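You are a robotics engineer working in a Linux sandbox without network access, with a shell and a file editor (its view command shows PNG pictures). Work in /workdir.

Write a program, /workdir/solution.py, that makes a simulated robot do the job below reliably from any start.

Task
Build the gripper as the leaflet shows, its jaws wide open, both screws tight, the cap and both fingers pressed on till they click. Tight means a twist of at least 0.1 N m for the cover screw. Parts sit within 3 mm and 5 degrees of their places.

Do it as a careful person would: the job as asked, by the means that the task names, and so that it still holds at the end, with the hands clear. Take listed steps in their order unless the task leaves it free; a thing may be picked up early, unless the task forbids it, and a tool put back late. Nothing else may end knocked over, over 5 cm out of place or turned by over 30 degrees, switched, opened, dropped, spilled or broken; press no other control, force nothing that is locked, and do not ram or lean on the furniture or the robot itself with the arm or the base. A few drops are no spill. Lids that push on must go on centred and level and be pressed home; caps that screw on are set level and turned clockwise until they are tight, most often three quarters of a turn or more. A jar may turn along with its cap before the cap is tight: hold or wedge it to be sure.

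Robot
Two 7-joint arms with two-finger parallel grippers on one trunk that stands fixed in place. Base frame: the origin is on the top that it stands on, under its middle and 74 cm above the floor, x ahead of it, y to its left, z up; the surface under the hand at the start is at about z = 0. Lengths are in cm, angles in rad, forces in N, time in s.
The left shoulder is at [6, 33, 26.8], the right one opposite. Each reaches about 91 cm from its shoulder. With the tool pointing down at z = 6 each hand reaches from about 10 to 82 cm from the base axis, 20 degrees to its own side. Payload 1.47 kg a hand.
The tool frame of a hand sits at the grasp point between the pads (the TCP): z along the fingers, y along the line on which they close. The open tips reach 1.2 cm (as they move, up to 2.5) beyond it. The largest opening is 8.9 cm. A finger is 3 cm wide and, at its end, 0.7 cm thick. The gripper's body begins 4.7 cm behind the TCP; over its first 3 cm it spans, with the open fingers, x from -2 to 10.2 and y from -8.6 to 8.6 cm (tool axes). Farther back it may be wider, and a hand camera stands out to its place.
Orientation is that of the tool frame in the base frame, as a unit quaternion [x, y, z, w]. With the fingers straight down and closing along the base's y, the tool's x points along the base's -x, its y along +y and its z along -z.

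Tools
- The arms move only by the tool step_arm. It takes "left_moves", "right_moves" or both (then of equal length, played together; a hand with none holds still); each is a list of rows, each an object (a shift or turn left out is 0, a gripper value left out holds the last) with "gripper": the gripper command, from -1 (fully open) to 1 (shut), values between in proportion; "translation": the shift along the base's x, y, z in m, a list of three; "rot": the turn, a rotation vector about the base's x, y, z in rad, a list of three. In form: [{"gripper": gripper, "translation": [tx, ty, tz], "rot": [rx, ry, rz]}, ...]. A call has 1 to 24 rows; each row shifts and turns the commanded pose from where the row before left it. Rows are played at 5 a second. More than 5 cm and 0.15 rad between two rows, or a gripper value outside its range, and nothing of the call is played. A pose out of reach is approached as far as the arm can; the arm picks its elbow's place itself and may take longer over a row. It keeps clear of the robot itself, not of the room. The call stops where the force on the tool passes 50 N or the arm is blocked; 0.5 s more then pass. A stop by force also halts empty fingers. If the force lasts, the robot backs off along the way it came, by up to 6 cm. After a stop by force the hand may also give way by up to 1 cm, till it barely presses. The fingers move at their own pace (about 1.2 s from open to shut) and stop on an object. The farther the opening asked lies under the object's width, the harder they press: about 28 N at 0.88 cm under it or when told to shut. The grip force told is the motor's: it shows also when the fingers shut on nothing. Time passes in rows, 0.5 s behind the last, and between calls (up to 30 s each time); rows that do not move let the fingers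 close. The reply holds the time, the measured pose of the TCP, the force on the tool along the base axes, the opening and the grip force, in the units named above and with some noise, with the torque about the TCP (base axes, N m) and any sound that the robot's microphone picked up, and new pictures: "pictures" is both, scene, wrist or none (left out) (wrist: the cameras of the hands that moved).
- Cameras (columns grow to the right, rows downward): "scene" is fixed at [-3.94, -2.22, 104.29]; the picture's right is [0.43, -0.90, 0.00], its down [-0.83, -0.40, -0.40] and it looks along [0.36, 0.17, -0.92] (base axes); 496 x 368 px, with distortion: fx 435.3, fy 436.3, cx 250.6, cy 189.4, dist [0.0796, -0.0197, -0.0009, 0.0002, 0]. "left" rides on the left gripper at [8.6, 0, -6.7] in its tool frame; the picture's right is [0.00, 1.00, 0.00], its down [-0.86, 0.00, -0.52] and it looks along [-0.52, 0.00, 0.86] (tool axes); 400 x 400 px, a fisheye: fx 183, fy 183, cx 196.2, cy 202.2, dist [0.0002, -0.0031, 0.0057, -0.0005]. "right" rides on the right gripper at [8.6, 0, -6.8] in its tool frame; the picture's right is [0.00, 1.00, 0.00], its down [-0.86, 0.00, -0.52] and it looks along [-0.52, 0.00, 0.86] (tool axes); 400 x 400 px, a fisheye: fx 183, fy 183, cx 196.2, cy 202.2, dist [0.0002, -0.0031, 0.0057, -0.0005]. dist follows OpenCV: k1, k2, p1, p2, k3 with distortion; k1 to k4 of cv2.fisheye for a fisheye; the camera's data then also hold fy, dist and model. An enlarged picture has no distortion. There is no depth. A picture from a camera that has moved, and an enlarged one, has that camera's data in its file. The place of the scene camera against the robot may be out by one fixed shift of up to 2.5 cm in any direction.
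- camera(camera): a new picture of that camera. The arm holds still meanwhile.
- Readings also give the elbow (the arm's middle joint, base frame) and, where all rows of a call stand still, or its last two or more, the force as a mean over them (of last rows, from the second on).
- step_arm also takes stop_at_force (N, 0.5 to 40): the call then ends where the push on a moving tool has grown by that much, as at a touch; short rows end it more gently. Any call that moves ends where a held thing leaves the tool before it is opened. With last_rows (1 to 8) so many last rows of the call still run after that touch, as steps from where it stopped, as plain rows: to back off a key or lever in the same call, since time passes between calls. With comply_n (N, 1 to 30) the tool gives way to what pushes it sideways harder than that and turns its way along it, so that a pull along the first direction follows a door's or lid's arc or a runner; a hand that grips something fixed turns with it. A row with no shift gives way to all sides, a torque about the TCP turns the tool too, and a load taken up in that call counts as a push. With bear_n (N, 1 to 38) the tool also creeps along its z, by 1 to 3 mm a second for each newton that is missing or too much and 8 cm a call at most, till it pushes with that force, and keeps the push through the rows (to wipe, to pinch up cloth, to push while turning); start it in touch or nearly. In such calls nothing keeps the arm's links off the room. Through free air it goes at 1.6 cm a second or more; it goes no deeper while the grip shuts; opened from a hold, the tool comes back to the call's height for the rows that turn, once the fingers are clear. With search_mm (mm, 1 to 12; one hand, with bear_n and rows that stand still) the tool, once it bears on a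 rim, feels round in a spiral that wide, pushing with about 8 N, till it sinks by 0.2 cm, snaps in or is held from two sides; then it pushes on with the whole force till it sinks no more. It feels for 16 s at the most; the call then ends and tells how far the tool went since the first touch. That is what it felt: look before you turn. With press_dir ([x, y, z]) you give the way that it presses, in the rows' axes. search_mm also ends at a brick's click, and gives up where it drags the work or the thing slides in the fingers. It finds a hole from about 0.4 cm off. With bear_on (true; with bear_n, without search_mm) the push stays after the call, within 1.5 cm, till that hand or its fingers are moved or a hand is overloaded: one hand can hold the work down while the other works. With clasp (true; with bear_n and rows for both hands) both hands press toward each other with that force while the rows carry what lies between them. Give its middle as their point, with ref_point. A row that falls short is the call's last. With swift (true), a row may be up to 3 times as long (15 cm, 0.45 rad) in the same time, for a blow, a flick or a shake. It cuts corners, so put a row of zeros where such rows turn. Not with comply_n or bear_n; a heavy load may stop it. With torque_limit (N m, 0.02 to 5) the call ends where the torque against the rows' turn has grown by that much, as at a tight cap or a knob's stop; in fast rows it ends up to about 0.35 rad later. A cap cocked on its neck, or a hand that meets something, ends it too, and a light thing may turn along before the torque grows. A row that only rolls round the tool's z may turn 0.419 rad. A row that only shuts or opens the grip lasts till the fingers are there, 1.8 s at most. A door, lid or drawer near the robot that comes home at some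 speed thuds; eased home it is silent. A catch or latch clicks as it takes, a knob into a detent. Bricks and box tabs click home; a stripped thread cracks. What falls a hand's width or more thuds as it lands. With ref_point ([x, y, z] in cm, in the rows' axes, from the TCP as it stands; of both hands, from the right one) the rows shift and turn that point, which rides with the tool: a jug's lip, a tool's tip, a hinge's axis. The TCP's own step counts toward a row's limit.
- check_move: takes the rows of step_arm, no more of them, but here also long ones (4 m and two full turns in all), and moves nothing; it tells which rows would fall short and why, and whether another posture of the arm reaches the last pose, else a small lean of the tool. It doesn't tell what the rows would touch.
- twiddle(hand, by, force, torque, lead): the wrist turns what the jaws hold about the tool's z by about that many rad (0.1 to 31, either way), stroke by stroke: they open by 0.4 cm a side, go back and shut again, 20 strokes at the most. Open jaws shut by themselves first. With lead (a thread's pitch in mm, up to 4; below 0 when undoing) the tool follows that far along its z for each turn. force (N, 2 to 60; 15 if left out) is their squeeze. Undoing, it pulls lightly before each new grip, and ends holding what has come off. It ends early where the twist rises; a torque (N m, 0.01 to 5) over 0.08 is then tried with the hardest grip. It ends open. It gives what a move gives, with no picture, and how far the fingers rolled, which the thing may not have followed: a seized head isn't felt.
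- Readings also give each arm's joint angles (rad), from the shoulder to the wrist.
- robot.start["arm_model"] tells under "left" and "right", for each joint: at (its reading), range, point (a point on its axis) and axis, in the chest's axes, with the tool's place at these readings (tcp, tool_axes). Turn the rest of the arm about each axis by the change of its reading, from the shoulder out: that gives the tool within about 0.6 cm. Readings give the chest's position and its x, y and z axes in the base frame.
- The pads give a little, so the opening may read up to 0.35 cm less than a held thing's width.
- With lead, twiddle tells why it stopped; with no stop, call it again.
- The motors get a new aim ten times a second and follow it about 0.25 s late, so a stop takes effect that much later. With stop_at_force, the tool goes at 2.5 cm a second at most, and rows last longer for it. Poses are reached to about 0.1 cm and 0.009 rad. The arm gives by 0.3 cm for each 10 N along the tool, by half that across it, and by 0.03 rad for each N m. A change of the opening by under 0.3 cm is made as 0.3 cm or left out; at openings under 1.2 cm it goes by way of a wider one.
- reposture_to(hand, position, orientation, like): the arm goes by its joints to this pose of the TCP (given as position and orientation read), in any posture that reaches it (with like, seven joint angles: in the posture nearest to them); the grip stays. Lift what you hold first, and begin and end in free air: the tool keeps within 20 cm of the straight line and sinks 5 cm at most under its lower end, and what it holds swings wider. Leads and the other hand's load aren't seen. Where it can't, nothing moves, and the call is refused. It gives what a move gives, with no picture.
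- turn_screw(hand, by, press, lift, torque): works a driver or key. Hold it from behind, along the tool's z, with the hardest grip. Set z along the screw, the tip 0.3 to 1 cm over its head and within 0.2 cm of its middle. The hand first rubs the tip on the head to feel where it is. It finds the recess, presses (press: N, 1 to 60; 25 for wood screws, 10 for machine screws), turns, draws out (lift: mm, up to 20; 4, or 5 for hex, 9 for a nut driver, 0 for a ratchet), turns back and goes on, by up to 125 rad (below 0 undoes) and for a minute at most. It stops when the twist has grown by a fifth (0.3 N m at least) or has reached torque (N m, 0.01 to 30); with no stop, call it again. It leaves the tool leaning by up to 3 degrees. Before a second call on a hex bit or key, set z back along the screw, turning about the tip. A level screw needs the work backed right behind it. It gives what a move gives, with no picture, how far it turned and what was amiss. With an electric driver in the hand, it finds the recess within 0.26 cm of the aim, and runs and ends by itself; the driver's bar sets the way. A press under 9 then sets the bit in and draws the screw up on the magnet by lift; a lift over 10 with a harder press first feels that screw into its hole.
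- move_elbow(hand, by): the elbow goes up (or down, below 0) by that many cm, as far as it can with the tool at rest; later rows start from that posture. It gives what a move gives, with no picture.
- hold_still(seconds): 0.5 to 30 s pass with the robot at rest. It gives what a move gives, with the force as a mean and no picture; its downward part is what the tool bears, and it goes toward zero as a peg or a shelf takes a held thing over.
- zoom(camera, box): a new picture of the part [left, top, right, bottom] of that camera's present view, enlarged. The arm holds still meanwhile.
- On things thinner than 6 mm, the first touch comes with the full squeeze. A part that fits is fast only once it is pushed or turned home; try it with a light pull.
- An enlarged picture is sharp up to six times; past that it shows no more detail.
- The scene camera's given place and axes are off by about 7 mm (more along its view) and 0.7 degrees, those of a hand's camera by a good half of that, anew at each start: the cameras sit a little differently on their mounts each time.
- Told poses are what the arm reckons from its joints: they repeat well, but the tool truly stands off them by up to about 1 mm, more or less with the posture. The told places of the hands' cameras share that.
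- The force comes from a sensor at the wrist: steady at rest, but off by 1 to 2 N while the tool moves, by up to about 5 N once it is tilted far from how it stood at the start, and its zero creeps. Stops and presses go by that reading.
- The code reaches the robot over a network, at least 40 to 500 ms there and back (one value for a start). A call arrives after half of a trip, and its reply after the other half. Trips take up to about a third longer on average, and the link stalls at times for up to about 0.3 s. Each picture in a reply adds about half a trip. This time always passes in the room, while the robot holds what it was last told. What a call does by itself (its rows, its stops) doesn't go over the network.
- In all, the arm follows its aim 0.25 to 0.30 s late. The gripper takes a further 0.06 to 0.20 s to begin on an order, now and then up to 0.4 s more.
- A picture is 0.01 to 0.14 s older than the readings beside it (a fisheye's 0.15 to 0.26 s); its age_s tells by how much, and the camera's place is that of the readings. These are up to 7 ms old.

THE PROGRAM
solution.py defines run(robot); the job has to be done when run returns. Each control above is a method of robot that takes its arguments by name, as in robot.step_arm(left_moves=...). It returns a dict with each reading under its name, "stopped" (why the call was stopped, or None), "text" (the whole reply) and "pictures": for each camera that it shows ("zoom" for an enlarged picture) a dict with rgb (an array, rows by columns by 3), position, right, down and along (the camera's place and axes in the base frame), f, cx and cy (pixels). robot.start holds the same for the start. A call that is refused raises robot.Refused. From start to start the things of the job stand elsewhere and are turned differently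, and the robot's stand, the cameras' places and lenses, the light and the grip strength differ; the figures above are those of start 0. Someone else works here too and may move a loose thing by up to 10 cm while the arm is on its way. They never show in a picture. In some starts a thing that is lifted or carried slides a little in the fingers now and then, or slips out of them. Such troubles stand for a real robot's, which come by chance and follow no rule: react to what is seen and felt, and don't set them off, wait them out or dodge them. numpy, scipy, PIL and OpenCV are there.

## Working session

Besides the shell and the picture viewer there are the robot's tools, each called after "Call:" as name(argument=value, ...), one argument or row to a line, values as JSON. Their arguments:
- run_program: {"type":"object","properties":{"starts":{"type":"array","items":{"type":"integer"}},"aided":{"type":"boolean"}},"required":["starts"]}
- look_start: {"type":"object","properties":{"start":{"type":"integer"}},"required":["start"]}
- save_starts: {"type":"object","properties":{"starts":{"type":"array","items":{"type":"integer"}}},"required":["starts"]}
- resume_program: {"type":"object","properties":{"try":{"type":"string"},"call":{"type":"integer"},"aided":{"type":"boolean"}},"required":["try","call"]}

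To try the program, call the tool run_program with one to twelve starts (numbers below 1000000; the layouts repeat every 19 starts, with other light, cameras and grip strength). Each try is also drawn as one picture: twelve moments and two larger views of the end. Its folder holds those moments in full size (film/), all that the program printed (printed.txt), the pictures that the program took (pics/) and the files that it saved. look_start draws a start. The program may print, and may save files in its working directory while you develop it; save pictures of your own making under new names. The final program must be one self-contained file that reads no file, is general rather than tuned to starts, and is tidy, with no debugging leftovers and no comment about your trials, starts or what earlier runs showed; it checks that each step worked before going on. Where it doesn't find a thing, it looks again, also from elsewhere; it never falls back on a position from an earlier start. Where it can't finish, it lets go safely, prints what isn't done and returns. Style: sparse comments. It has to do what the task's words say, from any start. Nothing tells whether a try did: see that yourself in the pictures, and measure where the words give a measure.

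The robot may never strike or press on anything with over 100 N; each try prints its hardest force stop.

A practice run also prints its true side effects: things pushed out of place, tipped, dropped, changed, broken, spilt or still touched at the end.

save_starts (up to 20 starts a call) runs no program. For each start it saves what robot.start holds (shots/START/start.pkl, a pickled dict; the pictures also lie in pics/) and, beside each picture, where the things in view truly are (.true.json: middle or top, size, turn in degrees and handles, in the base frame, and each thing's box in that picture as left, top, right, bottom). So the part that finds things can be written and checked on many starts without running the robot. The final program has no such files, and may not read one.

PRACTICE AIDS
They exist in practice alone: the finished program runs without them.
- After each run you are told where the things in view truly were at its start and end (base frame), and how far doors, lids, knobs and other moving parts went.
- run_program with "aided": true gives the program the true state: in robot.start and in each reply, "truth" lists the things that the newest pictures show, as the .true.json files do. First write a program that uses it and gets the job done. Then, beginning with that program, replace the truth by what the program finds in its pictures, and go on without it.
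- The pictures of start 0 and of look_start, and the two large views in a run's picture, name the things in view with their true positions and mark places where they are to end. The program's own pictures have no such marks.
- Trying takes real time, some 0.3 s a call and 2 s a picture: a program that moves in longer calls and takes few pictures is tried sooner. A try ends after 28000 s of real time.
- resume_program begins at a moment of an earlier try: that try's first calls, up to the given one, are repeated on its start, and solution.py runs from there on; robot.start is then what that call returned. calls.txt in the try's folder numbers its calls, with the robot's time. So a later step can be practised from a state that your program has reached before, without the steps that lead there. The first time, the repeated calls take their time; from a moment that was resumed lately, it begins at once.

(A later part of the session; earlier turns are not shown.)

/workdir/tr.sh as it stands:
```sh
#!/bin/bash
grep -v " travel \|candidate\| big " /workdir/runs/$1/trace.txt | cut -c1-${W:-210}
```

```bash
cd /workdir; W=150 ./tr.sh 025_start1 | grep -v "along\|  body \|compare\|twist 1.5" | tail -n +48 | cut -c1-170 | head -90
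```

```text
c584 v173 t998 cpu28   reply step_arm {'stopped': "stopped in row 11 (right hand): touch"}
c584 v173 t998 cpu28 driver in tool [ -1.28  -0.01  18.97   0.32 175.56] depth [ 0.03 -0.05  0.33] axis [-0.05 -0.05] q7 -2.29
c593 v175 t1018 cpu29 height [  5.97  -0.01   5.71 147.96   0.16] [0.71 0.71 0.5  0.54]
c599 v177 t1034 cpu30   reply step_arm {'stopped': "stopped in row 10 (right hand): touch"}
c599 v177 t1034 cpu30 driver in tool [ -1.47  -0.05  18.92   0.33 174.82] depth [ 0.01 -0.05  0.31] axis [-0.04 -0.05] q7 -2.29
c601 v177 t1044 cpu30   reply step_arm {'stopped': 'stopped in row 20 (right hand): the torque grew by the amount asked; the commanded pose is now the
c601 v177 t1044 cpu30   twist 1.21 dz -0.02 [-0.3  0.2  0.6] [ 0.    0.   -0.01] q7 0.46 2.95
c602 v177 t1051 cpu30   reply step_arm {'stopped': 'stopped in row 21 (right hand): the torque grew by the amount asked; the commanded pose is now the
c602 v177 t1051 cpu30   twist 0.15 dz -0.03 [-0.4  0.6  0.8] [-0.08 -0.09  0.02] q7 0.63 2.95
c608 v179 t1057 cpu31 height [  5.97  -0.01   5.68 147.96   0.16] [0.72 0.72 0.54 0.52]
c617 v180 t1075 cpu33 held 1 [-0.01 -0.05 -0.07  0.13  0.11  0.01] 0.82 24.89 1
c624 v180 t1089 cpu33 closed left screwdriver gap 3.31 width 3.18 [ 3.6 -0.8  0.3]
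c635 v180 t1108 cpu33 checkpoint bush_635
c647 v183 t1128 cpu34 identify bush 0.72/22.0 0.72/21.9 0.30/-2.3 0.26/-4.2
c647 v183 t1128 cpu34 inspect right bush 3 [23.69 -7.79 -0.03 -1.77  2.1 ] True [  23.68   -7.83   -0.03 -103.7     0.04] low -0.03 0.71 0.85
c647 v183 t1128 cpu36 pick right bush cost 1.63 grasp [ -0.     0.     3.44 180.   180.  ] tool [ 23.68  -7.83   3.41 112.63 179.96]
c650 v184 t1133 cpu36 last look [ 0.   -0.   -0.02  0.    0.    0.  ] 0.68 19.51
c652 v184 t1138 cpu36 down [ 0.03  0.   -0.02 -0.    0.27 -0.04] [-0.3  0.5  0. ]
c654 v184 t1140 cpu36 closed right bush gap 2.41 width 2.40 [-0.1  0.4  0.3]
c660 v185 t1147 cpu36 held 1 [-0.07  0.02  0.03 -0.13  1.91  0.  ] 0.71 17.71 1
c670 v190 t1158 cpu38   reply step_arm {'stopped': "stopped in row 5 (right hand): touch"}
c670 v190 t1158 cpu38   descent left 1.57 [-0.06 -0.04 -1.57  0.2  -0.37  0.  ] [-0.8  0.3  0.2]
c671 v190 t1162 cpu38   reply step_arm {'stopped': 'stopped in row 3 (right hand): it sank and bears again, or is held from two sides; the commanded p
c671 v190 t1162 cpu38   felt left 0.06 [ 0.    0.06 -0.06  0.76 -0.63  0.01] [-0.2  0.   0.5]
c676 v192 t1166 cpu39 verify bush [-0.04 -0.01  0.04 -0.33 -0.42  0.  ] 0.81 0.79 body [31.71  7.48 -0.02 95.58  0.13]
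c677 v192 t1169 cpu39 checkpoint cap_677
c684 v195 t1178 cpu39 identify cap 0.75/27.0 0.75/26.7 0.60/14.3 0.27/-3.4
c684 v195 t1178 cpu40 inspect right cap 3 [ 21.44 -24.04   0.05  -0.33   0.2 ] True [  21.43  -24.04    0.05 -147.51    0.04] low 0.05 0.75 0.98
c692 v195 t1195 cpu41 refused left [ 1.38  0.47  0.01  1.86 -0.13  0.77  1.13] glide True [-0.36 -0.    0.33 -0.01 -0.19  0.05  0.09]
c693 v195 t1196 cpu41 refused left [ 1.46  0.47 -0.08  1.86 -0.07  0.77  1.09] glide True [-0.44 -0.    0.42 -0.   -0.25  0.06  0.13]
c703 v198 t1211 cpu42 identify cap 0.67/21.7 0.67/21.8 0.58/12.8 0.21/-6.0 0.67/21.8
c703 v198 t1211 cpu42 inspect left cap 3 [ 21.36 -24.02   0.04   0.06   0.28] True [ 21.35 -24.02   0.04 157.87   0.05] low 0.04 0.67 0.99
c703 v198 t1211 cpu44 pick left cap cost 0.59 grasp [ -0.     0.     2.92 180.   180.  ] tool [ 21.35 -24.02   2.96  -9.65 179.95]
c706 v199 t1216 cpu44 last look [-0.04 -0.04  0.   -0.    0.01 -0.  ] 0.64 22.21
c708 v199 t1220 cpu44 down [ 0.06  0.01  0.02 -0.01 -0.19  0.  ] [-0.2 -0.1  0.7]
c710 v199 t1222 cpu44 closed left cap gap 2.20 width 2.20 [-0.5 -0.4  0.7]
c714 v200 t1226 cpu44 held 1 [-0.1  -0.1   0.09 -0.05 -1.2   0.03] 0.74 18.31 1
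c725 v205 t1241 cpu45   descent left -0.11 [0.04 0.05 0.11 0.08 0.08 0.  ] [-6.4  1.5 11.1]
c730 v207 t1245 cpu46 verify cap [-0.04 -0.02  0.04  0.5  -0.52  0.  ] 0.78 0.74 body [31.68  7.6  -0.03 95.58  0.28]
c732 v207 t1251 cpu46 checkpoint cap_732
c737 v208 t1260 cpu46   reply step_arm {'stopped': "stopped in row 19 (left hand): touch", 'heard': 'snap'}
c737 v208 t1260 cpu46   press 28 [0.01 0.02 0.08] [-1.1  1.   4. ] snap
c738 v208 t1261 cpu46 checkpoint finger_738
c746 v211 t1271 cpu48 identify finger 0.78/52.1 0.78/52.1 0.61/27.0 0.61/28.2 0.60/29.5 0.31/-2.5
c746 v211 t1271 cpu48 inspect left finger 3 [  33.79   44.78    1.86 -147.56   90.18] True [  33.79   44.78    1.86 -154.22   90.09] low 0.85 0.78 0.7
c746 v211 t1271 cpu49 pick left finger cost 4.89 grasp [  2.29  -0.     4.75 180.   105.  ] tool [ 29.13  45.73   4.14 168.43 164.91]
c753 v212 t1283 cpu49 last look [-0.11 -0.03  0.01  0.07  0.18 -0.15] 0.82 33.01
c755 v212 t1287 cpu49 down [ 0.05  0.02  0.01  0.05 -0.   -0.09] [0.1 0.1 0.3]
c757 v212 t1290 cpu49 closed left finger gap 1.80 width 1.80 [-0.1  0.5  0.5]
c766 v212 t1302 cpu49 refused left [ 0.18 -0.08 -0.07  2.21 -1.62  0.63  0.72] glide False [-0.19  0.    0.19 -0.    0.02 -0.01 -0.01]
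c770 v213 t1307 cpu50 held 1 [-0.08  0.02  0.1   0.57 -0.34  0.32] 0.60 20.31 36
c771 v214 t1307 cpu50   jaw [-0.01  0.    0.   -0.01 -0.01  0.02] 0.71 8.91
c776 v216 t1314 cpu51   jaw [ 0.02 -0.   -0.01  0.    0.04  0.02] 0.72 18.31
c779 v218 t1317 cpu52   jaw [-0.    0.01 -0.    0.01  0.04 -0.1 ] 0.78 13.71
c781 v218 t1323 cpu52   descent left 0.16 [-0.05 -0.05 -0.16 -0.23 -0.01 -0.16] [-0.1  0.   8.6]
c786 v220 t1327 cpu52 verify finger [ 0.04 -0.05  0.16  0.23 -0.21  0.2 ] 0.71 0.69 body [31.58  7.59  0.04 95.56  0.1 ]
c787 v220 t1330 cpu52 checkpoint finger_787
c794 v221 t1343 cpu53   reply step_arm {'stopped': "stopped in row 21 (left hand): touch", 'heard': 'snap'}
c794 v221 t1343 cpu53   press 28 [ 0.1  -0.06  0.03] [-0.1  0.   1.7] snap
c795 v221 t1344 cpu53 checkpoint finger_795
c802 v224 t1353 cpu54 identify finger 0.78/53.5 0.78/53.5 0.58/25.1 0.57/25.4 0.59/28.8 0.25/-7.4
c802 v224 t1353 cpu54 inspect left finger 3 [ 21.34  40.22   1.86 -98.86  89.61] True [ 21.34  40.22   1.87 -99.23  89.83] low 0.87 0.78 0.86
c802 v224 t1353 cpu109 pick left finger cost 1.38 grasp [  2.38  -0.     1.99 180.   120.  ] tool [ 21.6   42.18   4.25  82.52 150.17]
c805 v225 t1387 cpu110 last look [-0.    0.01 -0.03  0.16 -0.03  0.01] 0.78 32.01
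c807 v225 t1391 cpu110 down [ 0.06  0.05 -0.02 -0.2   0.23  0.03] [ 0.2 -0.8  0.2]
c809 v225 t1394 cpu110 closed left finger gap 2.02 width 2.00 [ 0.1 -0.6  0.3]
c814 v226 t1400 cpu110 held 1 [-0.33  0.05 -0.33  1.11 -5.51  1.35] 0.57 25.71 36
c816 v226 t1405 cpu110   reply step_arm {'stopped': "stopped in row 13 (left hand): touch"}
c819 v226 t1409 cpu110 RETRY the finger had to be laid down first
c819 v226 t1409 cpu110 checkpoint finger_819
c829 v229 t1424 cpu112 identify finger 0.74/50.5 0.74/50.5 0.59/26.8 0.57/27.1 0.56/24.5 0.24/-9.7
c829 v229 t1424 cpu112 inspect right finger 3 [45.55  1.35  0.94 47.02 89.82] True [45.55  1.35  0.95 45.46 89.94] low -0.05 0.74 0.68
c829 v229 t1424 cpu113 pick right finger cost 2.40 grasp [  2.16  -0.     4.62  -0.   150.  ] tool [ 42.39  -2.02   3.11  46.84 120.06]
c835 v230 t1434 cpu113 last look [ 0.04 -0.04  0.01 -0.01  0.02  0.03] 0.79 26.81
c837 v230 t1438 cpu113 down [ 0.04 -0.02 -0.03  0.    0.02  0.05] [-0.2  1.1  0. ]
c839 v230 t1440 cpu113 closed right finger gap 1.80 width 1.80 [-0.1  1.   0.2]
c848 v230 t1452 cpu113 refused right [ 0.8   0.18  0.04  2.17 -0.3   0.49 -0.22] glide False [-0.05  0.    0.06 -0.   -0.02  0.    0.01]
c851 v231 t1456 cpu113 held 1 [-0.02  0.    0.25  0.13  1.97 -0.19] 0.73 22.51 1
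c852 v232 t1456 cpu113   jaw [-0.01  0.01  0.   -0.01  0.   -0.03] 0.84 10.41
c859 v234 t1465 cpu115   jaw [ 0.01 -0.   -0.01  0.01  0.02 -0.19] 0.77 19.61
c862 v236 t1468 cpu116   jaw [-0.01 -0.    0.    0.   -0.01  0.11] 0.68 8.31
c864 v236 t1474 cpu116   descent left 0.15 [-0.02 -0.07 -0.15 -0.08 -0.26 -0.09] [0.  1.2 2. ]
c869 v238 t1478 cpu116 verify finger [ 0.01 -0.02  0.13  0.37 -0.18 -0.66] 0.72 0.67 body [31.63  7.5  -0.   95.72  0.2 ]
c871 v238 t1483 cpu116 checkpoint finger_871
c876 v239 t1493 cpu117   reply step_arm {'stopped': "stopped in row 23 (right hand): touch", 'heard': 'snap'}
c876 v239 t1493 cpu117   press 28 [ 0.04  0.12 -0.  ] [-0.3  1.   0.3] snap
c877 v239 t1495 cpu117 checkpoint pad_877
c887 v242 t1510 cpu118 identify pad 0.88/32.1 0.88/32.1 0.23/-7.7 0.28/-3.3
c887 v242 t1510 cpu118 inspect left pad 3 [  36.75   23.7     0.82 -124.53    0.58] True [  36.74   23.69    0.81 -124.51    0.25] low 0.81 0.88 0.94
c887 v242 t1510 cpu120 pick left pad cost 0.93 grasp [  0.38   0.     3.72 180.   180.  ] tool [ 36.51  23.36   4.53  55.49 179.75]
```

```bash
cd /workdir; cat src/a_geom.py src/b_shape.py src/c_parts.py
```

```text
"""Builds the leaflet's rack-and-pinion gripper with two arms. Lengths are in cm."""
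import collections
import copy
import itertools

import cv2
import numpy as np
from numpy.linalg import inv, norm
from scipy.spatial import ConvexHull
from scipy.spatial.transform import Rotation

PI = np.pi
X, Y, Z = np.eye(3)
HANDS = ("left", "right")


class Failed(Exception):
    """A step that did not work."""


class Refusal(Failed):
    """A call that the robot would not play."""


def other(hand):
    return HANDS[hand == "left"]


# ---------------------------------------------------------------- poses

def pose(at=(0, 0, 0), rot=None):
    T = np.eye(4)
    T[:3, 3] = at
    if rot is not None:
        T[:3, :3] = rot
    return T


def shift(x=0.0, y=0.0, z=0.0):
    return pose((x, y, z))


def turn(axis, angle=1.0):
    return pose(rot=Rotation.from_rotvec(np.multiply(axis, angle)).as_matrix())


def carry(T, points):
    return np.asarray(points, float) @ T[:3, :3].T + T[:3, 3]


def unit(v):
    return v / (norm(v, axis=-1, keepdims=True) + 1e-12)


def gap_between(A, B):
    """Shift and rotation vector, in the outer frame, that take pose A to pose B."""
    return np.r_[B[:3, 3] - A[:3, 3], Rotation.from_matrix(B[:3, :3] @ A[:3, :3].T).as_rotvec()]


def nudged(T, d):
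    return pose(T[:3, 3] + d[:3], turn(d[3:])[:3, :3] @ T[:3, :3])


def heading(v):
    return np.arctan2(v[1], v[0])


def angle_between(a, b):
    return np.arccos(np.clip(unit(a) @ unit(b), -1, 1))


def wrap(angle, period=2 * PI):
    return (angle + period / 2) % period - period / 2


def swung(T, axis, to):
    """T, turned about its origin by the least angle that lays its own axis along 'to'."""
    now = T[:3, :3] @ axis
    hinge = np.cross(now, to)
    if norm(hinge) < 1e-6:
        hinge = np.cross(now, (0, 1, 0) if abs(now[1]) < 0.9 else (1, 0, 0))
    return nudged(T, np.r_[0, 0, 0, unit(hinge) * angle_between(now, to)])


def tool_down(yaw=0.0, pitch=0.0):
    """Fingers down; a positive pitch lifts the camera's side."""
    return turn(Z, yaw) @ turn(Y, PI + pitch)


# ---------------------------------------------------------------- shapes

def rect(x0, x1, y0, y1):
    return [(x0, y0), (x1, y0), (x1, y1), (x0, y1)]


def prism(outline, z0, z1, cut=False, edges="bst"):
    """'edges' names those that show: bottom, sides, top."""
    return dict(outline=np.array(outline, float), z=(z0, z1), cut=cut, edges=edges)


def rod(r, z0, z1, at=(0, 0), cut=False, edges="bst"):
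    """With two radii, a cone."""
    a, radii = np.arange(48) * PI / 24, np.broadcast_to(r, 2)
    return dict(prism(np.c_[np.cos(a), np.sin(a)] * radii.min() + at, z0, z1, cut, edges), r=radii, at=np.array(at, float))


class Shape:
    """A stack of prisms and rods, with sample points along its edges."""

    def __init__(self, solids, spacing, cell=0.01):
        self.solids, self.spacing, self.cell = solids, spacing, cell
        corners = np.vstack([np.c_[s["outline"], np.full(len(s["outline"]), z)]
                             for s in solids if not s["cut"] for z in s["z"]])
        self.hull = corners[ConvexHull(corners).vertices]
        self.levels = np.unique([s["z"] for s in solids])
        self.low, self.high = corners.min(0), corners.max(0)
        self.middle = (self.low + self.high) / 2
        self.radius = norm(self.hull - self.middle, axis=1).max()
        self.layers = self._raster()
        self.points, self.tangents = self._edges()
        self.sketches = {}

    def _raster(self):
        size = np.ceil((self.high - self.low)[:2] / self.cell).astype(int) + 3
        layers = np.zeros((len(self.levels) + 1, size[1], size[0]), np.uint8)
        for layer, z in zip(layers[1:], (self.levels[1:] + self.levels[:-1]) / 2):
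            for s in self.solids:
                if s["z"][0] < z < s["z"][1]:
                    pixels = np.round(((s["outline"] - self.low[:2]) / self.cell + 1) * 16).astype(np.int32)
                    cv2.fillPoly(layer, [pixels], int(not s["cut"]), shift=4)
            layer[:] = cv2.erode(layer, np.ones((3, 3), np.uint8))
        return layers

    def _along(self, a, b):
        n = max(1, int(norm(b - a) / self.spacing + 0.37))
        return a + (b - a) * ((np.arange(n) + 0.5) / n)[:, None], np.tile(unit(b - a), (n, 1))

    def _edges(self):
        runs = []
        for s in self.solids:
            for z, name, r in zip(s["z"], "bt", s.get("r", (0, 0))):
                if name not in s["edges"]:
                    continue
                if r:
                    a = np.linspace(0, 2 * PI, max(12, int(2 * PI * r / self.spacing)), endpoint=False)
                    out = np.c_[np.cos(a), np.sin(a), 0 * a]
                    runs.append((out * r + np.r_[s["at"], z], np.cross(Z, out)))
                else:
                    ring = np.c_[s["outline"], np.full(len(s["outline"]), z)]
                    runs += [self._along(a, b) for a, b in zip(ring, np.roll(ring, -1, 0))]
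            if "s" in s["edges"] and "r" not in s:
                runs += [self._along(np.r_[c, s["z"][0]], np.r_[c, s["z"][1]]) for c in s["outline"]]
        return tuple(np.vstack(part) for part in zip(*runs))

    def edges_from(self, eye):
        """The edge points that this eye sees, with their tangents."""
        runs = [(self.points, self.tangents)]
        for s in self.solids:
            if "r" in s and "s" in s["edges"] and not s["cut"]:
                (r0, r1), (z0, z1), away = s["r"], s["z"], eye[:2] - s["at"]
                cosine = (r0 + (r1 - r0) * (eye[2] - z0) / (z1 - z0)) / (norm(away) + 1e-9)
                for a in heading(away) + np.arccos(cosine) * np.array(SIDES) if abs(cosine) < 1 else ():
                    out = np.array([np.cos(a), np.sin(a)])
                    runs.append(self._along(np.r_[s["at"] + r0 * out, z0], np.r_[s["at"] + r1 * out, z1]))
        points, tangents = (np.vstack(part) for part in zip(*runs))
        seen = ~self.hides(points, eye) & (np.abs((tangents * unit(points - eye)).sum(1)) < 0.95)
        return points[seen], tangents[seen]

    def sketch(self, eye):
        """A few of the edge points seen from about that way, and the length of edge that each stands for."""
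        key = tuple(np.round(unit(eye - self.middle) * 5))
        if key not in self.sketches:
            points, tangents = self.edges_from(self.middle + unit(np.array(key)) * 40)
            shown = np.sqrt(1 - (tangents @ unit(np.array(key))) ** 2).cumsum()
            picked = np.searchsorted(shown, (np.arange(70) + 0.5) * shown[-1] / 70)
            self.sketches[key] = points[picked], tangents[picked], shown[-1] * self.spacing / 70
        return self.sketches[key]

    def inside(self, points):
        cells = ((points[..., :2] - self.low[:2]) / self.cell + 1.5).astype(np.int32)
        return self.layers[np.searchsorted(self.levels, points[..., 2]),
                           cells[..., 1].clip(0, self.layers.shape[1] - 1),
                           cells[..., 0].clip(0, self.layers.shape[2] - 1)] > 0

    def hides(self, points, eye, samples=40):
        """Which points this shape hides from the eye, all in its own frame."""
        way = unit(eye - points) + 1e-9
        a, b = (self.low - points) / way, (self.high - points) / way
        near = np.maximum(np.minimum(a, b).max(1), 5 * self.cell)
        far = np.minimum(np.maximum(a, b).min(1), norm(eye - points, axis=1))
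        hit = far > near
        if hit.any():
            t = near[hit, None] + (far - near)[hit, None] * np.linspace(0.02, 1, samples) ** 1.5
            hit[hit] = self.inside(points[hit, None] + way[hit, None] * t[..., None]).any(1)
        return hit


# ---------------------------------------------------------------- the things

BOARD_TOP, FLOOR, RIM, LID = 0.9, 4.98, 6.0, 6.8   # heights: a board; the body's pocket, rim and cover
POST, HOLE = 4.34, 6.0                             # how far out the open jaws' posts and the screws stand
SIDES = (-1, 1)


def body_solids():
    solids = [rod(4.75, 0, 1.0, edges="t"), rod(2.3, 1.0, 3.7, edges=""), prism(rect(-6.8, 6.8, -2.9, 2.9), 3.7, RIM),
              prism(rect(-5.24, 5.24, -2.455, 2.455), FLOOR, RIM, cut=True, edges="t"),
              rod(0.3, FLOOR, 8.7, edges="st"), rod(0.2, 8.7, 8.8, edges="t")]
    for s in SIDES:
        solids += [rod(0.335, FLOOR, RIM, (s * HOLE, 0), cut=True, edges="t"),
                   rod(0.25, RIM, 6.62, (s * 6.0, s * 1.9), edges="st"), rod(0.15, 6.62, 6.72, (s * 6.0, s * 1.9), edges="t")]
    return solids


def cover_solids():
    solids = [prism(rect(-6.8, 6.8, -2.9, 2.9), 0, 0.8), rod(0.925, 0, 0.8, cut=True)]
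    for s in SIDES:
        solids += [prism(rect(s * 2.69, s * 4.975, -0.57, 0.57), 0, 0.8, cut=True),
                   rod(0.335, 0, 0.8, (s * HOLE, 0), cut=True), rod(0.275, 0, 0.8, (s * 6.0, s * 1.9), cut=True)]
    return solids


def slide_solids():
    teeth = [(x + dx, y) for x in 1.61 + 0.785 * np.arange(5, -1, -1)
             for dx, y in ((0.275, -1.55), (0.083, -1.02), (-0.083, -1.02), (-0.275, -1.55))]
    outline = [(-0.8, -2.35), (5.9, -2.35), (5.9, -1.55), *teeth, (0.8, -1.55), (0.8, 2.35), (-0.8, 2.35)]
    bulk = [prism(rect(-0.8, 0.8, -2.35, 2.35), 0, 0.98, edges=""), prism(rect(0.8, 5.9, -2.35, -1.02), 0, 0.98, edges="")]
    return [prism(outline, 0, 0.98), prism(rect(-0.5, 0.5, -0.5, 0.5), 0.98, 3.3),
            prism(rect(-0.42, 0.42, -0.42, 0.42), 3.3, 3.4, edges="t")], bulk


def pinion_solids():
    tooth = np.array([(0.915, -0.154), (1.22, -0.168), (1.47, -0.06), (1.47, 0.06), (1.22, 0.168), (0.915, 0.154)])
    outline = np.vstack([tooth @ turn(Z, PI / 2 + k * PI / 5)[:2, :2].T for k in range(10)])
    return [prism(outline, 0, 0.95), rod(0.6, 0.95, 2.6), rod(0.35, 0, 2.6, cut=True)], [rod(1.47, 0, 0.95)]


def driver_solids(edged):
    profile = [(0, 0.07), (0.2, 0.19), (0.5, 0.27), (1.45, 0.29), (10.25, 0.29), (10.26, 0.8), (10.38, 1.08), (10.6, 1.25),
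               (11, 1.33), (12.3, 1.23), (12.9, 1.25), (13.5, 1.37), (14.3, 1.5), (15.4, 1.58), (19.3, 1.6), (20, 1.45),
               (20.5, 1.1), (20.8, 0.5)]
    return [rod((r0, r1), z0, z1, edges="" if z0 > edged else "bs" if z0 in (0, 1.45, 10.26, 12.9, 19.3) else "s")
            for (z0, r0), (z1, r1) in zip(profile, profile[1:])]


def board_solids(fitted):
    solids = [prism(rect(-12, 12, -13, 13), 0, BOARD_TOP, edges="t"), prism(rect(-4.5, 4.5, -12.9, -11.85), 0, BOARD_TOP, edges="t")]
    if fitted:
        solids += [rod(0.7, BOARD_TOP, 1.9, (8.5, y), edges="t") for y in (-2.5, -8)]
        solids += [prism(rect(-10, 10, y - 0.2, y + 0.2), BOARD_TOP, 1.2, edges="t") for y in (5.5, 9.5)]
    return solids


class Kind:
    """A sort of thing: its shape, the ways it lies (which of its directions is down), and its symmetry about z."""

    def __init__(self, name, count, colour, solids, spacing, downs, period=2 * PI, cell=0.01, flips=()):
        solids, bulk = solids if isinstance(solids, tuple) else (solids, solids[:1])
        self.name, self.count, self.colour, self.period = name, count, colour, period
        self.shape, self.bulk = Shape(solids, spacing, cell), bulk + solids[1:]
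        self.held = self.shape
        self.downs, self.flips = unit(np.array(downs, float)), [np.eye(4), *flips]

    def lying(self, down, yaw=0.0):
        """The pose on the table, with the middle over the origin."""
        T = turn(Z, yaw) @ swung(np.eye(4), down, -Z)
        return shift(*-carry(T, self.shape.middle)[:2], -carry(T, self.shape.hull)[:, 2].min()) @ T

    def poses(self, step, downs=None):
        found = []
        for down in self.downs if downs is None else downs:
            period = self.period if abs(down[2]) > 0.999 else 2 * PI
            first = self.lying(down)
            found += [turn(Z, yaw) @ first for yaw in np.linspace(0, period, max(1, round(period / step)), endpoint=False)]
        return found

    def any_poses(self, step):
        downs = [(np.sin(tilt) * np.cos(a), np.sin(tilt) * np.sin(a), -np.cos(tilt))
                 for tilt in np.linspace(0, PI, round(PI / step) + 1)
                 for a in np.linspace(0, self.period, max(1, round(self.period * np.sin(tilt) / step)), endpoint=False)]
        return self.poses(step, np.array(downs))

    def settled(self, T):
        """T made exact, if it is close to a way in which the thing lies on the flat; else None."""
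        for down, U in itertools.product(self.downs, self.twins(T)):
            if angle_between(U[:3, :3] @ down, -Z) < 0.08:
                return swung(U @ pose(self.shape.middle), down, -Z) @ pose(-self.shape.middle)
        return None

    def twins(self, T):
        """The poses that look like T; a round thing's first has its x downward."""
        if self.period:
            return [T @ turn(Z, a) @ flip for a in np.arange(0, 2 * PI - 0.01, self.period) for flip in self.flips]
        return [T @ turn(Z, heading(-T[2]) + a) for a in np.arange(24) * PI / 12]

    def twin(self, T, near):
        """Of the poses that look like T, the one most like 'near'."""
        T = max((T @ flip for flip in self.flips), key=lambda U: U[:3, 2] @ near[:3, 2])
        R = T[:3, :3].T @ near[:3, :3]
        angle = np.arctan2(R[1, 0] - R[0, 1], R[0, 0] + R[1, 1])
        return T @ turn(Z, angle - wrap(angle, self.period) if self.period else angle)


# Colours: hue and its spread in degrees, then the ranges of saturation and brightness.
RED, YELLOW, BLUE = (0, 18, 0.45, 1, 25, 255), (44, 18, 0.62, 1, 35, 255), (220, 25, 0.5, 1, 30, 255)
DARK, PALE, GREY = (0, 180, 0, 0.5, 0, 95), (0, 180, 0, 0.33, 55, 255), (0, 180, 0, 0.36, 20, 255)
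ANY = (0, 180, 0, 1, 0, 255)

BODY = Kind("body", 1, DARK, body_solids(), 0.15, [-Z], PI, 0.02)
COVER = Kind("cover", 1, BLUE, cover_solids(), 0.15, [-Z], PI, 0.02)
SLIDE = Kind("slide", 2, PALE, slide_solids(), 0.1, [-Z])
PINION = Kind("pinion", 1, YELLOW, pinion_solids(), 0.1, [-Z], PI / 5)
SCREW = Kind("screw", 2, GREY, [rod(0.2, 0, 0.12, edges="b"), rod(0.287, 0.12, 1.19, edges="s"), rod(0.545, 1.19, 1.52),
                          rod(0.43, 1.52, 1.6, edges="t")], 0.05, [(1, 0, -0.24), Z], 0)
BUSH = Kind("bush", 1, DARK, [rod(0.89, 0, 0.75), rod(1.2, 0.75, 1.55), rod(0.68, 0, 1.55, cut=True)], 0.1, [-Z, Z, X], 0)
CAP = Kind("cap", 1, YELLOW, [rod(1.1, 0, 0.94), rod(1.1, 0.94, 1.31, edges="st"), rod(0.95, 1.31, 1.45, edges="t"),
                      rod(0.33, 0, 0.9, cut=True, edges="b")], 0.1, [-Z, Z, X], 0)
FINGER = Kind("finger", 2, PALE, [
    prism(rect(-1, 1, -1, 1), 0, 1.42), prism(rect(-1, 1, -1, 1), 1.42, 2.41, edges="st"),
    prism(rect(-0.57, 0.57, -0.57, 0.57), 0, 1.42, cut=True, edges="b"),
    prism([(-0.4, -0.9), (1, -0.9), (1, -0.37), (0.366, -0.65), (0.366, 0.65), (1, 0.37), (1, 0.9), (-0.4, 0.9)], 2.41, 4.56)],
    0.1, [-X, X, -Y, Y, -Z])
PAD = Kind("pad", 2, RED, [prism([(0.77, -1.1), (0.77, 1.1), (0, 1.1), (0, 0.32), (-0.635, 0.6), (-0.635, -0.6), (0, -0.32),
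                             (0, -1.1)], 0, 3.1)], 0.1, [-Z, X, -X], flips=[shift(z=3.1) @ turn(X, PI)])
DRIVER = Kind("screwdriver", 1, ANY, driver_solids(21), 0.15, [(1, 0, -0.05)], 0, 0.02)
DRIVER.held = Shape(driver_solids(10.3), 0.08, 0.02)   # the handle is not round: only the shaft tells the pose well
BOARD = Kind("jaw board", 1, GREY, board_solids(False), 0.5, [-Z], cell=0.1)
TRAY = Kind("cover board", 1, GREY, board_solids(True), 0.5, [-Z], cell=0.1)
LEAFLET = Kind("leaflet", 1, ANY, [prism(rect(-21, 21, 0, 30.5), -0.3, 0, edges="t")], 0.6, [(0, -0.87, -0.5)], cell=0.1)

PALM = Shape([prism(rect(-2.2, 2.2, -9, 9), -12, -4.4)], 5, 0.2)
JAW = Shape([prism(rect(-1.58, 1.58, -0.04, 0.75), -4, 0.06), prism(rect(-0.85, 0.85, 0, 1.3), -4, -0.75),
             prism(rect(-1.4, 1.4, -0.1, 2.2), -7.5, -3.7), prism(rect(-1.0, 1.0, 0, 5), -7.5, -4.6)], 5, 0.02)
```

```bash
cd /workdir; cat src/d_vision.py src/y_debug.py
```

```text
# ---------------------------------------------------------------- pictures and edge fitting

BINS = 12          # directions of edges told apart in a search
CHANCE = 0.33      # the support that an edge needs to count for a pose
SHIFTS = np.array([s for s in itertools.product(np.linspace(-1, 1, 15), repeat=2) if norm(s) < 1.05])


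class View:
    """An enlarged picture with its camera; 'mount' is the hand's correction of the told camera pose."""

    def __init__(self, picture, mount):
        self.rgb, self.f = picture["rgb"], picture["f"]
        self.centre, self.half = np.array([picture["cx"], picture["cy"]]), np.array(self.rgb.shape[1::-1]) / 2
        axes = np.c_[picture["right"], picture["down"], picture["along"]]
        self.told = pose(picture["position"], Rotation.from_matrix(axes).as_matrix())
        self.mount, self.drift, self.screens, self.cache, self.spreads = mount, np.zeros(3), [], {}, {}
        self.blank = np.zeros(self.rgb.shape[:2], bool)

    @property
    def camera(self):
        return shift(*self.drift) @ self.told @ self.mount

    def project(self, points):
        p = carry(inv(self.camera), points)
        return p[..., :2] / np.maximum(p[..., 2:], 0.1) * self.f + self.centre

    def on_plane(self, pixels, z):
        pixels, camera = np.atleast_2d(pixels), self.camera
        way = np.c_[(pixels - self.centre) / self.f, np.ones(len(pixels))] @ camera[:3, :3].T
        return camera[:3, 3] + way * (z - camera[2, 3]) / np.minimum(way[:, 2:], -1e-3)

    def scale_at(self, point):
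        """Pixels to the cm."""
        return self.f / max(1.0, carry(inv(self.camera), point)[2])

    @property
    def ground_scale(self):
        return self.scale_at(self.on_plane(self.half, 0)[0])

    def field(self, blur):
        """Colour gradients as a doubled-angle vector (two channels), and the gradient at which an edge counts half."""
        if blur not in self.cache:
            image = cv2.GaussianBlur(self.rgb.astype(np.float32), (0, 0), blur)
            gx = cv2.Sobel(image, cv2.CV_32F, 1, 0, scale=blur / 8)
            gy = cv2.Sobel(image, cv2.CV_32F, 0, 1, scale=blur / 8)
            mean = np.full((1, 3), 1 / 3)
            self.cache[blur] = np.dstack([cv2.transform(gx * gx - gy * gy, mean), cv2.transform(2 * gx * gy, mean),
                                          1.0 + 0.02 * cv2.transform(image, mean)])
        return self.cache[blur]

    def responses(self, spread):
        """For each direction, how strong an edge lies within 'spread' pixels; stacked, with a blank margin."""
        if spread not in self.spreads:
            a, b, floor = cv2.split(self.field(0.8 if spread < 3 else 1.5))
            power = np.hypot(a, b) + 1e-6
            strength = power / (power + 2 * floor ** 2)
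            disc = cv2.getStructuringElement(cv2.MORPH_ELLIPSE, (2 * spread + 1,) * 2)
            layers = []
            for angle in np.arange(BINS) * 2 * PI / BINS:
                match = np.maximum((a * float(np.cos(angle)) + b * float(np.sin(angle))) / power, 0)
                layer = cv2.blur(cv2.dilate(strength * match * match, disc), (spread | 1,) * 2)
                layers.append(np.pad(100 * (layer - CHANCE) * ~self.blank, 1).astype(np.int8))
            self.spreads[spread] = np.array(layers)
        return self.spreads[spread]

    def coloured(self, colour):
        if colour not in self.cache:
            hue, spread, dull, rich, dark, bright = colour
            h, s, v = cv2.split(cv2.cvtColor(cv2.blur(self.rgb, (3, 3)).astype(np.float32), cv2.COLOR_RGB2HSV))
            self.cache[colour] = (np.abs(wrap(h - hue, 360)) <= spread) & (s >= dull) & (s <= rich) & (v >= dark) & (v <= bright)
        return self.cache[colour]

    def foreign(self):
        """Pixels that stand out from their wider surroundings."""
        if "foreign" not in self.cache:
            ground = cv2.medianBlur(self.rgb, int(6 * self.ground_scale) | 1) + np.float32(15)
            ratio = np.log((cv2.blur(self.rgb, (3, 3)) + np.float32(15)) / ground)
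            self.cache["foreign"] = (np.abs(ratio.mean(2)) > 0.17) | (np.ptp(ratio, axis=2) > 0.12)
        return self.cache["foreign"]

    def blot(self, solids, T):
        """Leaves what these solids cover out of all further searches."""
        self.blank = self.blank | grown(self.silhouette(solids, T), 0.35 * self.ground_scale)
        self.spreads = {}

    def busy_spots(self):
        """Pixels where edges of several directions crowd, with how much they do."""
        scale, (a, b, floor) = self.ground_scale, cv2.split(self.field(0.8))
        power = np.hypot(a, b)
        whole, a, b = (cv2.GaussianBlur(c * ~self.blank / (power + 3 * floor ** 2), (0, 0), 0.5 * scale) for c in (power, a, b))
        busy = whole - np.hypot(a, b)
        peaks = (busy >= cv2.dilate(busy, np.ones((int(1.6 * scale) | 1,) * 2))) & (busy > 0.2)
        return np.argwhere(peaks)[:, ::-1].astype(float), busy[peaks]

    def sample(self, image, pixels):
        flat = pixels.reshape(len(pixels), -1, 2).astype(np.float32)
        found = cv2.remap(image, flat, None, cv2.INTER_LINEAR, borderMode=cv2.BORDER_REPLICATE)
        return found.reshape(pixels.shape[:-1] + image.shape[2:])

    def open_to(self, points, screens=(), margin=4):
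        """Which points lie in the picture, hidden neither by the robot nor by the screens."""
        pixels = self.project(points)
        seen = (np.abs(pixels + 0.5 - self.half) < self.half - margin - 0.5).all(1)
        seen[seen] = ~self.blank[tuple(pixels[seen].astype(int).T[::-1])]
        for shape, T in self.screens + list(screens):
            if seen.any():
                back = inv(T)
                seen[seen] = ~shape.hides(carry(back, points[seen]), carry(back, self.camera[:3, 3]))
        return seen

    def normals(self, points, tangents):
        pixels = self.project(points)
        return pixels, unit(self.project(points + 0.01 * tangents) - pixels)[:, ::-1] * (1, -1)

    def nearest_edges(self, pixels, normals, blur, reach):
        """Offset along each normal to the likeliest picture edge, that edge's strength (0 to 1), and its weight.

        With a wide reach, the points first agree on one shift."""
        step = max(0.5, blur * 0.7)
        count = int(np.ceil(reach * (1.3 if reach > 4 else 1) / step))
        offsets = np.arange(-count - 1, count + 2) * step
        spots = pixels[:, None] + offsets[:, None] * normals[:, None]
        side = normals[:, None, ::-1] * (1.5 * blur, -1.5 * blur)
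        field = sum(self.sample(self.field(blur), spots + k * side) for k in (-1, 0, 1)) / 3
        nx, ny = normals.T[..., None]
        power = np.sqrt(np.maximum(field[..., 0] * (nx * nx - ny * ny) + field[..., 1] * 2 * nx * ny, 0))
        left, mid, right, offsets = power[:, :-2], power[:, 1:-1], power[:, 2:], offsets[1:-1]
        strength = mid ** 2 / (mid ** 2 + field[:, 1:-1, 2] ** 2) * ((mid >= left) & (mid > right))
        rows, agreed = np.arange(len(pixels)), np.zeros(len(pixels))
        if reach > 4:
            soft = strength.copy()
            for k in range(1, count // 3 + 1):
                fade = np.exp(-(4.5 * k / count) ** 2)
                soft[:, k:] = np.maximum(soft[:, k:], fade * strength[:, :-k])
                soft[:, :-k] = np.maximum(soft[:, :-k], fade * strength[:, k:])
            along = reach * SHIFTS @ normals.T
            votes = soft[rows, np.round(along / step).astype(int) + count].sum(1)
            agreed, reach = along[(votes * (1 - 0.1 * (SHIFTS ** 2).sum(1))).argmax()], reach / 2
        best = (strength * np.exp(-((offsets - agreed[:, None]) / reach) ** 2)).argmax(1)
        left, mid, right, strength = (a[rows, best] for a in (left, mid, right, strength))
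        miss = offsets[best] + (0.5 * (right - left) / (2 * mid - left - right + 1e-6)).clip(-0.5, 0.5) * step
        return miss, strength, strength / np.sqrt(1 + ((miss - agreed) / (0.35 * reach)) ** 2) / blur

    def silhouette(self, solids, T):
        mask = np.zeros(self.rgb.shape[:2], np.uint8)
        for s in solids:
            corners = carry(T, np.vstack([np.c_[s["outline"], np.full(len(s["outline"]), z)] for z in s["z"]]))
            depth = carry(inv(self.camera), corners)[:, 2] - 1
            if not s["cut"] and depth.max() > 0:
                (a, da), (b, db) = ((corners[side], depth[side, None]) for side in (depth > 0, depth <= 0))
                crossings = (a[:, None] * -db + b * da[:, None]) / (da[:, None] - db)
                pixels = self.project(np.vstack([a, crossings.reshape(-1, 3)]))
                cv2.fillConvexPoly(mask, cv2.convexHull(pixels.round().astype(np.int32)), 1)
        return mask > 0


class Model:
    """Shapes that move as one, with how far their pose may stray: (shifts, turns) along the axes of 'frame'."""

    def __init__(self, members, T, leeway, frame=None):
        self.members = [(members, np.eye(4))] if isinstance(members, Shape) else members
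        self.T = self.prior = T
        axes = np.kron(np.eye(2), np.eye(3) if frame is None else frame[:3, :3])
        self.hold = 3.0 / np.array(leeway)[:, None] * axes.T
        self.share = self.least = self.gain = self.length = 0.0

    def placed(self):
        return [(shape, self.T @ T) for shape, T in self.members]

    @property
    def first(self):
        return self.T @ self.members[0][1]

    def outline(self, view, screens):
        """Visible edge points and tangents in the model's frame, and the length that each stands for."""
        runs, placed = [], self.placed()
        for (shape, own), member in zip(self.members, placed):
            T = member[1]
            points, tangents = shape.edges_from(carry(inv(T), view.camera[:3, 3]))
            seen = view.open_to(carry(T, points), screens + [m for m in placed if m is not member])
            runs.append((carry(own, points[seen]), tangents[seen] @ own[:3, :3].T, np.full(seen.sum(), shape.spacing)))
        return [np.concatenate(part) for part in zip(*runs)]


def schedule(reach):
    """Blur and reach, from coarse to fine."""
    reaches = np.geomspace(max(reach, 2.5), 2.0, 3 + int(2.2 * np.log2(max(reach, 2.5) / 2)))
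    return [(min((0.8, 1.5, 3.0), key=lambda b: abs(b - r / 10)), r) for r in reaches] + [(0.8, 2.0)]


def fit(views, models, slack, screens=(), wobble=0.05, calibrate=False):
    """Draws the models, which may be out by 'slack', onto the pictures' edges, and notes how well they agree.

    Each camera may stand off by 'wobble'; with 'calibrate', their common mount is corrected too."""
    views, n = [copy.copy(v) for v in views], 6 * len(models)
    size, drifts = n + 3 * len(views) + 6, [v.drift for v in views]
    steps = schedule(slack * max(v.scale_at(models[0].T[:3, 3]) for v in views))
    for k, (blur, reach) in enumerate(steps):
        if k in (0, len(steps) // 2 + 1):
            outlines = [[m.outline(v, list(screens) + [p for other in models if other is not m for p in other.placed()])
                         for v in views] for m in models]
        H, g = np.zeros((size, size)), np.zeros(size)

        def add(columns, A, b):
            H[np.ix_(columns, columns)] += A.T @ A
            g[columns] += A.T @ b

        for i, model in enumerate(models):
            own_columns, found, lengths = 6 * i + np.arange(6), [np.zeros(1)], [np.full(1, 0.01)]
            add(own_columns, model.hold, model.hold @ gap_between(model.T, model.prior))
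            for j, (view, (points, tangents, length)) in enumerate(zip(views, outlines[i])):
                if not len(points):
                    continue
                points, camera = carry(model.T, points), view.camera
                pixels, normals = view.normals(points, tangents @ model.T[:3, :3].T)
                miss, strength, weight = view.nearest_edges(pixels, normals, blur, reach)
                p = carry(inv(camera), points)
                slope = np.c_[normals, -(normals * p[:, :2]).sum(1) / p[:, 2]] * (view.f / p[:, 2] * weight)[:, None]
                outer = slope @ camera[:3, :3].T
                add(np.r_[own_columns, n + 3 * j + np.arange(3), size - 6:size],
                    np.c_[outer, np.cross(points - model.T[:3, 3], outer), -outer, -slope, np.cross(slope, p)], miss * weight)
                found.append(strength * np.exp(-0.125 * miss ** 2))
                lengths.append(length)
            model.least = min([f @ l / l.sum() for f, l in zip(found, lengths) if l.sum() > 1.5], default=0)
            found, lengths = np.concatenate(found), np.concatenate(lengths)
            model.length, model.share = lengths.sum(), found @ lengths / lengths.sum()
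            model.gain = (model.share - CHANCE) * model.length
        for j, (view, off) in enumerate(zip(views, np.broadcast_to(wobble, len(views)))):
            add(n + 3 * j + np.arange(3), np.eye(3) * 3 / off, (drifts[j] - view.drift) * 3 / off)
        hold = np.diag(3 / np.array([0.3, 0.3, 0.6, 0.006, 0.006, 0.006]) * (1 if calibrate else 1e4))
        add(np.arange(size - 6, size), hold, hold @ gap_between(views[0].mount, np.eye(4)) * calibrate)
        step = np.linalg.solve(H, g)
        for i, model in enumerate(models):
            model.T = nudged(model.T, step[6 * i:6 * i + 6])
        for j, view in enumerate(views):
            view.drift = view.drift + step[n + 3 * j:n + 3 * j + 3]
        if calibrate:
            views[0].mount[:] = views[0].mount @ nudged(np.eye(4), step[-6:])
    return views


def search(views, shape, poses, places, grain):
    """Slides each pose over the places; gives the best placing of each with its gain, best first."""
    centre, places = places.mean(0), places.astype(np.float32)
    totals = np.zeros((len(poses), len(places)), np.float32)
    for view in views:
        pixels, back = view.project(places + poses[0][:3, :3] @ shape.middle), inv(view.camera)
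        scale = view.ground_scale
        near = np.flatnonzero((np.abs(pixels - view.half) < view.half + scale * shape.radius).all(1))
        if not len(near):
            continue
        layers = view.responses(int(np.clip(round(0.7 * grain * scale), 1, 9)))
        (_, height, width), centre = layers.shape, places[near].mean(0)
        moves = (places[near] @ back[:3, :3].T).astype(np.float32).T[..., None]
        for total, T in zip(totals, poses):
            points, tangents, length = shape.sketch(carry(inv(T), view.camera[:3, 3] - centre))
            points = carry(T, points)
            normals = view.normals(points + centre, tangents @ T[:3, :3].T)[1]
            layer = np.round(heading(normals.T) * BINS / PI).astype(np.int32) % BINS
            x, y, z = moves + carry(back, points).astype(np.float32).T[:, None]
            z = np.float32(view.f) / np.maximum(z, 1)
            u = (x * z + np.float32(view.centre[0] + 1.5)).clip(0, width - 1).astype(np.int32)
            v = (y * z + np.float32(view.centre[1] + 1.5)).clip(0, height - 1).astype(np.int32)
            total[near] += layers.take((layer * height + v) * width + u).sum(1, dtype=np.int32) * (length / 100)
    return [(totals[i].max(), shift(*places[totals[i].argmax()]) @ poses[i]) for i in np.argsort(-totals.max(1))]


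def grid(centre, half, grain, heights=(0.0,)):
    xs, ys = (c + grain * np.arange(-round(h / grain), round(h / grain) + 1) for c, h in zip(centre, np.broadcast_to(half, 2)))
    return np.array(list(itertools.product(xs, ys, heights)))


def grown(mask, pixels):
    return cv2.dilate(mask.astype(np.uint8), cv2.getStructuringElement(cv2.MORPH_ELLIPSE, (int(2 * pixels) | 1,) * 2)) > 0


def tint(views, kind, T, alone=False):
    """How much of what the thing would cover has its colour; if it lies alone, also how well it stands out."""
    counts = np.array([0, 1.0, 0, 1.0])
    for view in views:
        covered, coloured = view.silhouette(kind.bulk, T), view.coloured(kind.colour) & ~view.blank
        if alone:
            ring = grown(covered, 0.9 * view.ground_scale) & ~grown(covered, 0.35 * view.ground_scale) & ~view.blank
            coloured = coloured & view.foreign()
            counts[2:] += (ring & coloured).sum(), ring.sum()
        counts[:2] += (covered & coloured).sum(), (covered & ~view.blank).sum() + 0.3 * (covered & view.blank).sum()
    return counts[0] / counts[1] - counts[2] / counts[3]



# DEBUG-BEGIN
import os as _os, pickle as _pickle, time as _time
_COUNT = [0, 0, 0.0]
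np.set_printoptions(precision=2, suppress=True, linewidth=200)
def trace(*a):
    with open("trace.txt", "a") as f:
        print("c%d v%d t%.0f cpu%.0f" % (_COUNT[1], _COUNT[0], _COUNT[2], _time.process_time()), *[("%.2f" % x if isinstance(x, float) else x) for x in a], file=f)
def called(name, arguments, reply):
    _COUNT[1] += 1; _COUNT[2] = reply.get("time", _COUNT[2])
    with open("replies.txt", "a") as f:
        print("== c%d" % _COUNT[1], name, {k: (v if "moves" not in k else "%d x %s" % (len(v), v[0])) for k, v in arguments.items()}, file=f)
        print(reply["text"] if name != "zoom" else "", file=f)
    extra = {k: v for k, v in reply.items() if not k.startswith(("left", "right", "chest", "text", "time", "pictures", "stopped (")) and v is not None and name != "zoom"}
    if extra: trace("  reply", name, str({k: v for k, v in extra.items() if not k.startswith("stopped in")}).replace("the force on the tool changed by as much as was asked; the commanded pose now lies on the row's line, as far along as the tool got", "touch"))
def keep(view, rig, hand):
    _COUNT[0] += 1
    view.number = _COUNT[0]
    _os.makedirs("views", exist_ok=True)
    cv2.imwrite("views/%03d.jpg" % _COUNT[0], view.rgb[..., ::-1], [cv2.IMWRITE_JPEG_QUALITY, 97])
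    _pickle.dump(dict(f=view.f, centre=view.centre, told=view.told, mount=view.mount.copy(), tools=[(rig.tool(h), rig.gap(h)) for h in HANDS], hand=hand), open("views/%03d.pkl" % _COUNT[0], "wb"))
def show(T): return np.r_[T[:3,3],np.degrees(heading(T[:3,0])),np.degrees(angle_between(T[:3,2],Z))].round(2)
def show6(d): return (d * (1, 1, 1, 57.3, 57.3, 57.3)).round(2)
def _kinds(): return {k.name: k for k in globals().values() if isinstance(k, Kind)}
def sketch(views, models, name):
    names = {id(s): n for n, k in _kinds().items() for s in (k.shape, k.held)}
    with open("fits.pkl", "ab") as f:
        _pickle.dump(dict(name=name, views=[(v.number, v.drift) for v in views], models=[[(names[id(s)], T) for s, T in m.placed()] for m in models]), f)
def checkpoint(job, name):
    name = "%s_%d" % (name.replace(" ", "_"), _COUNT[1])
    trace("checkpoint", name)
    sc, rig = job.scene, job.rig
    start = dict(rig.robot.start)
    _pickle.dump(dict(count=list(_COUNT), start=start, mount=rig.mount, parked=rig.parked, aim=rig.aim, hints=sc.hints, astray=sc.body_astray, rest=sc.driver_rest, lost=[(k.name, p) for k, p in sc.lost], duds=sc.duds, state={k: v for k, v in rig.state.items() if k != "pictures"},
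                      things=[(t.kind.name, {k: v for k, v in vars(t).items() if k not in ("kind", "host")}) for t in sc.things],
                      extra={k: v for k, v in vars(job).items() if k not in ("rig", "scene", "hands")}), open("check_%s.pkl" % name.replace(" ", "_"), "wb"))
class _Resumed:
    def __init__(self, robot, start): self._robot, self.start = robot, start
    def __getattr__(self, name): return getattr(self._robot, name)
def restore(robot, path):
    d = _pickle.load(open(path, "rb"))
    job = Job(_Resumed(robot, d["start"]))
    rig, sc = job.rig, job.scene
    rig.state.update(d["state"])
    _COUNT[:] = d["count"]
    for h in HANDS: rig.mount[h][:] = d["mount"][h]
    rig.aim, sc.hints, sc.duds = d["aim"], d["hints"], d["duds"]
    rig.parked = d.get("parked", {h: np.array([s * 0.9, -0.45, 0, 1.6, 0, 1.1, 0]) for h, s in zip(HANDS, (1, -1))})
    for n, v in d["things"]:
        t = Thing(_kinds()[n], None); vars(t).update(v); sc.things.append(t)
    vars(job).update(d["extra"]); sc.body_astray = d.get("astray", False)
    sc.driver_rest = d["rest"] if "rest" in d else sc.one(DRIVER).T
    sc.lost = [(_kinds()[n], p) for n, p in d.get("lost", [])]
    return job
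# DEBUG-END
```

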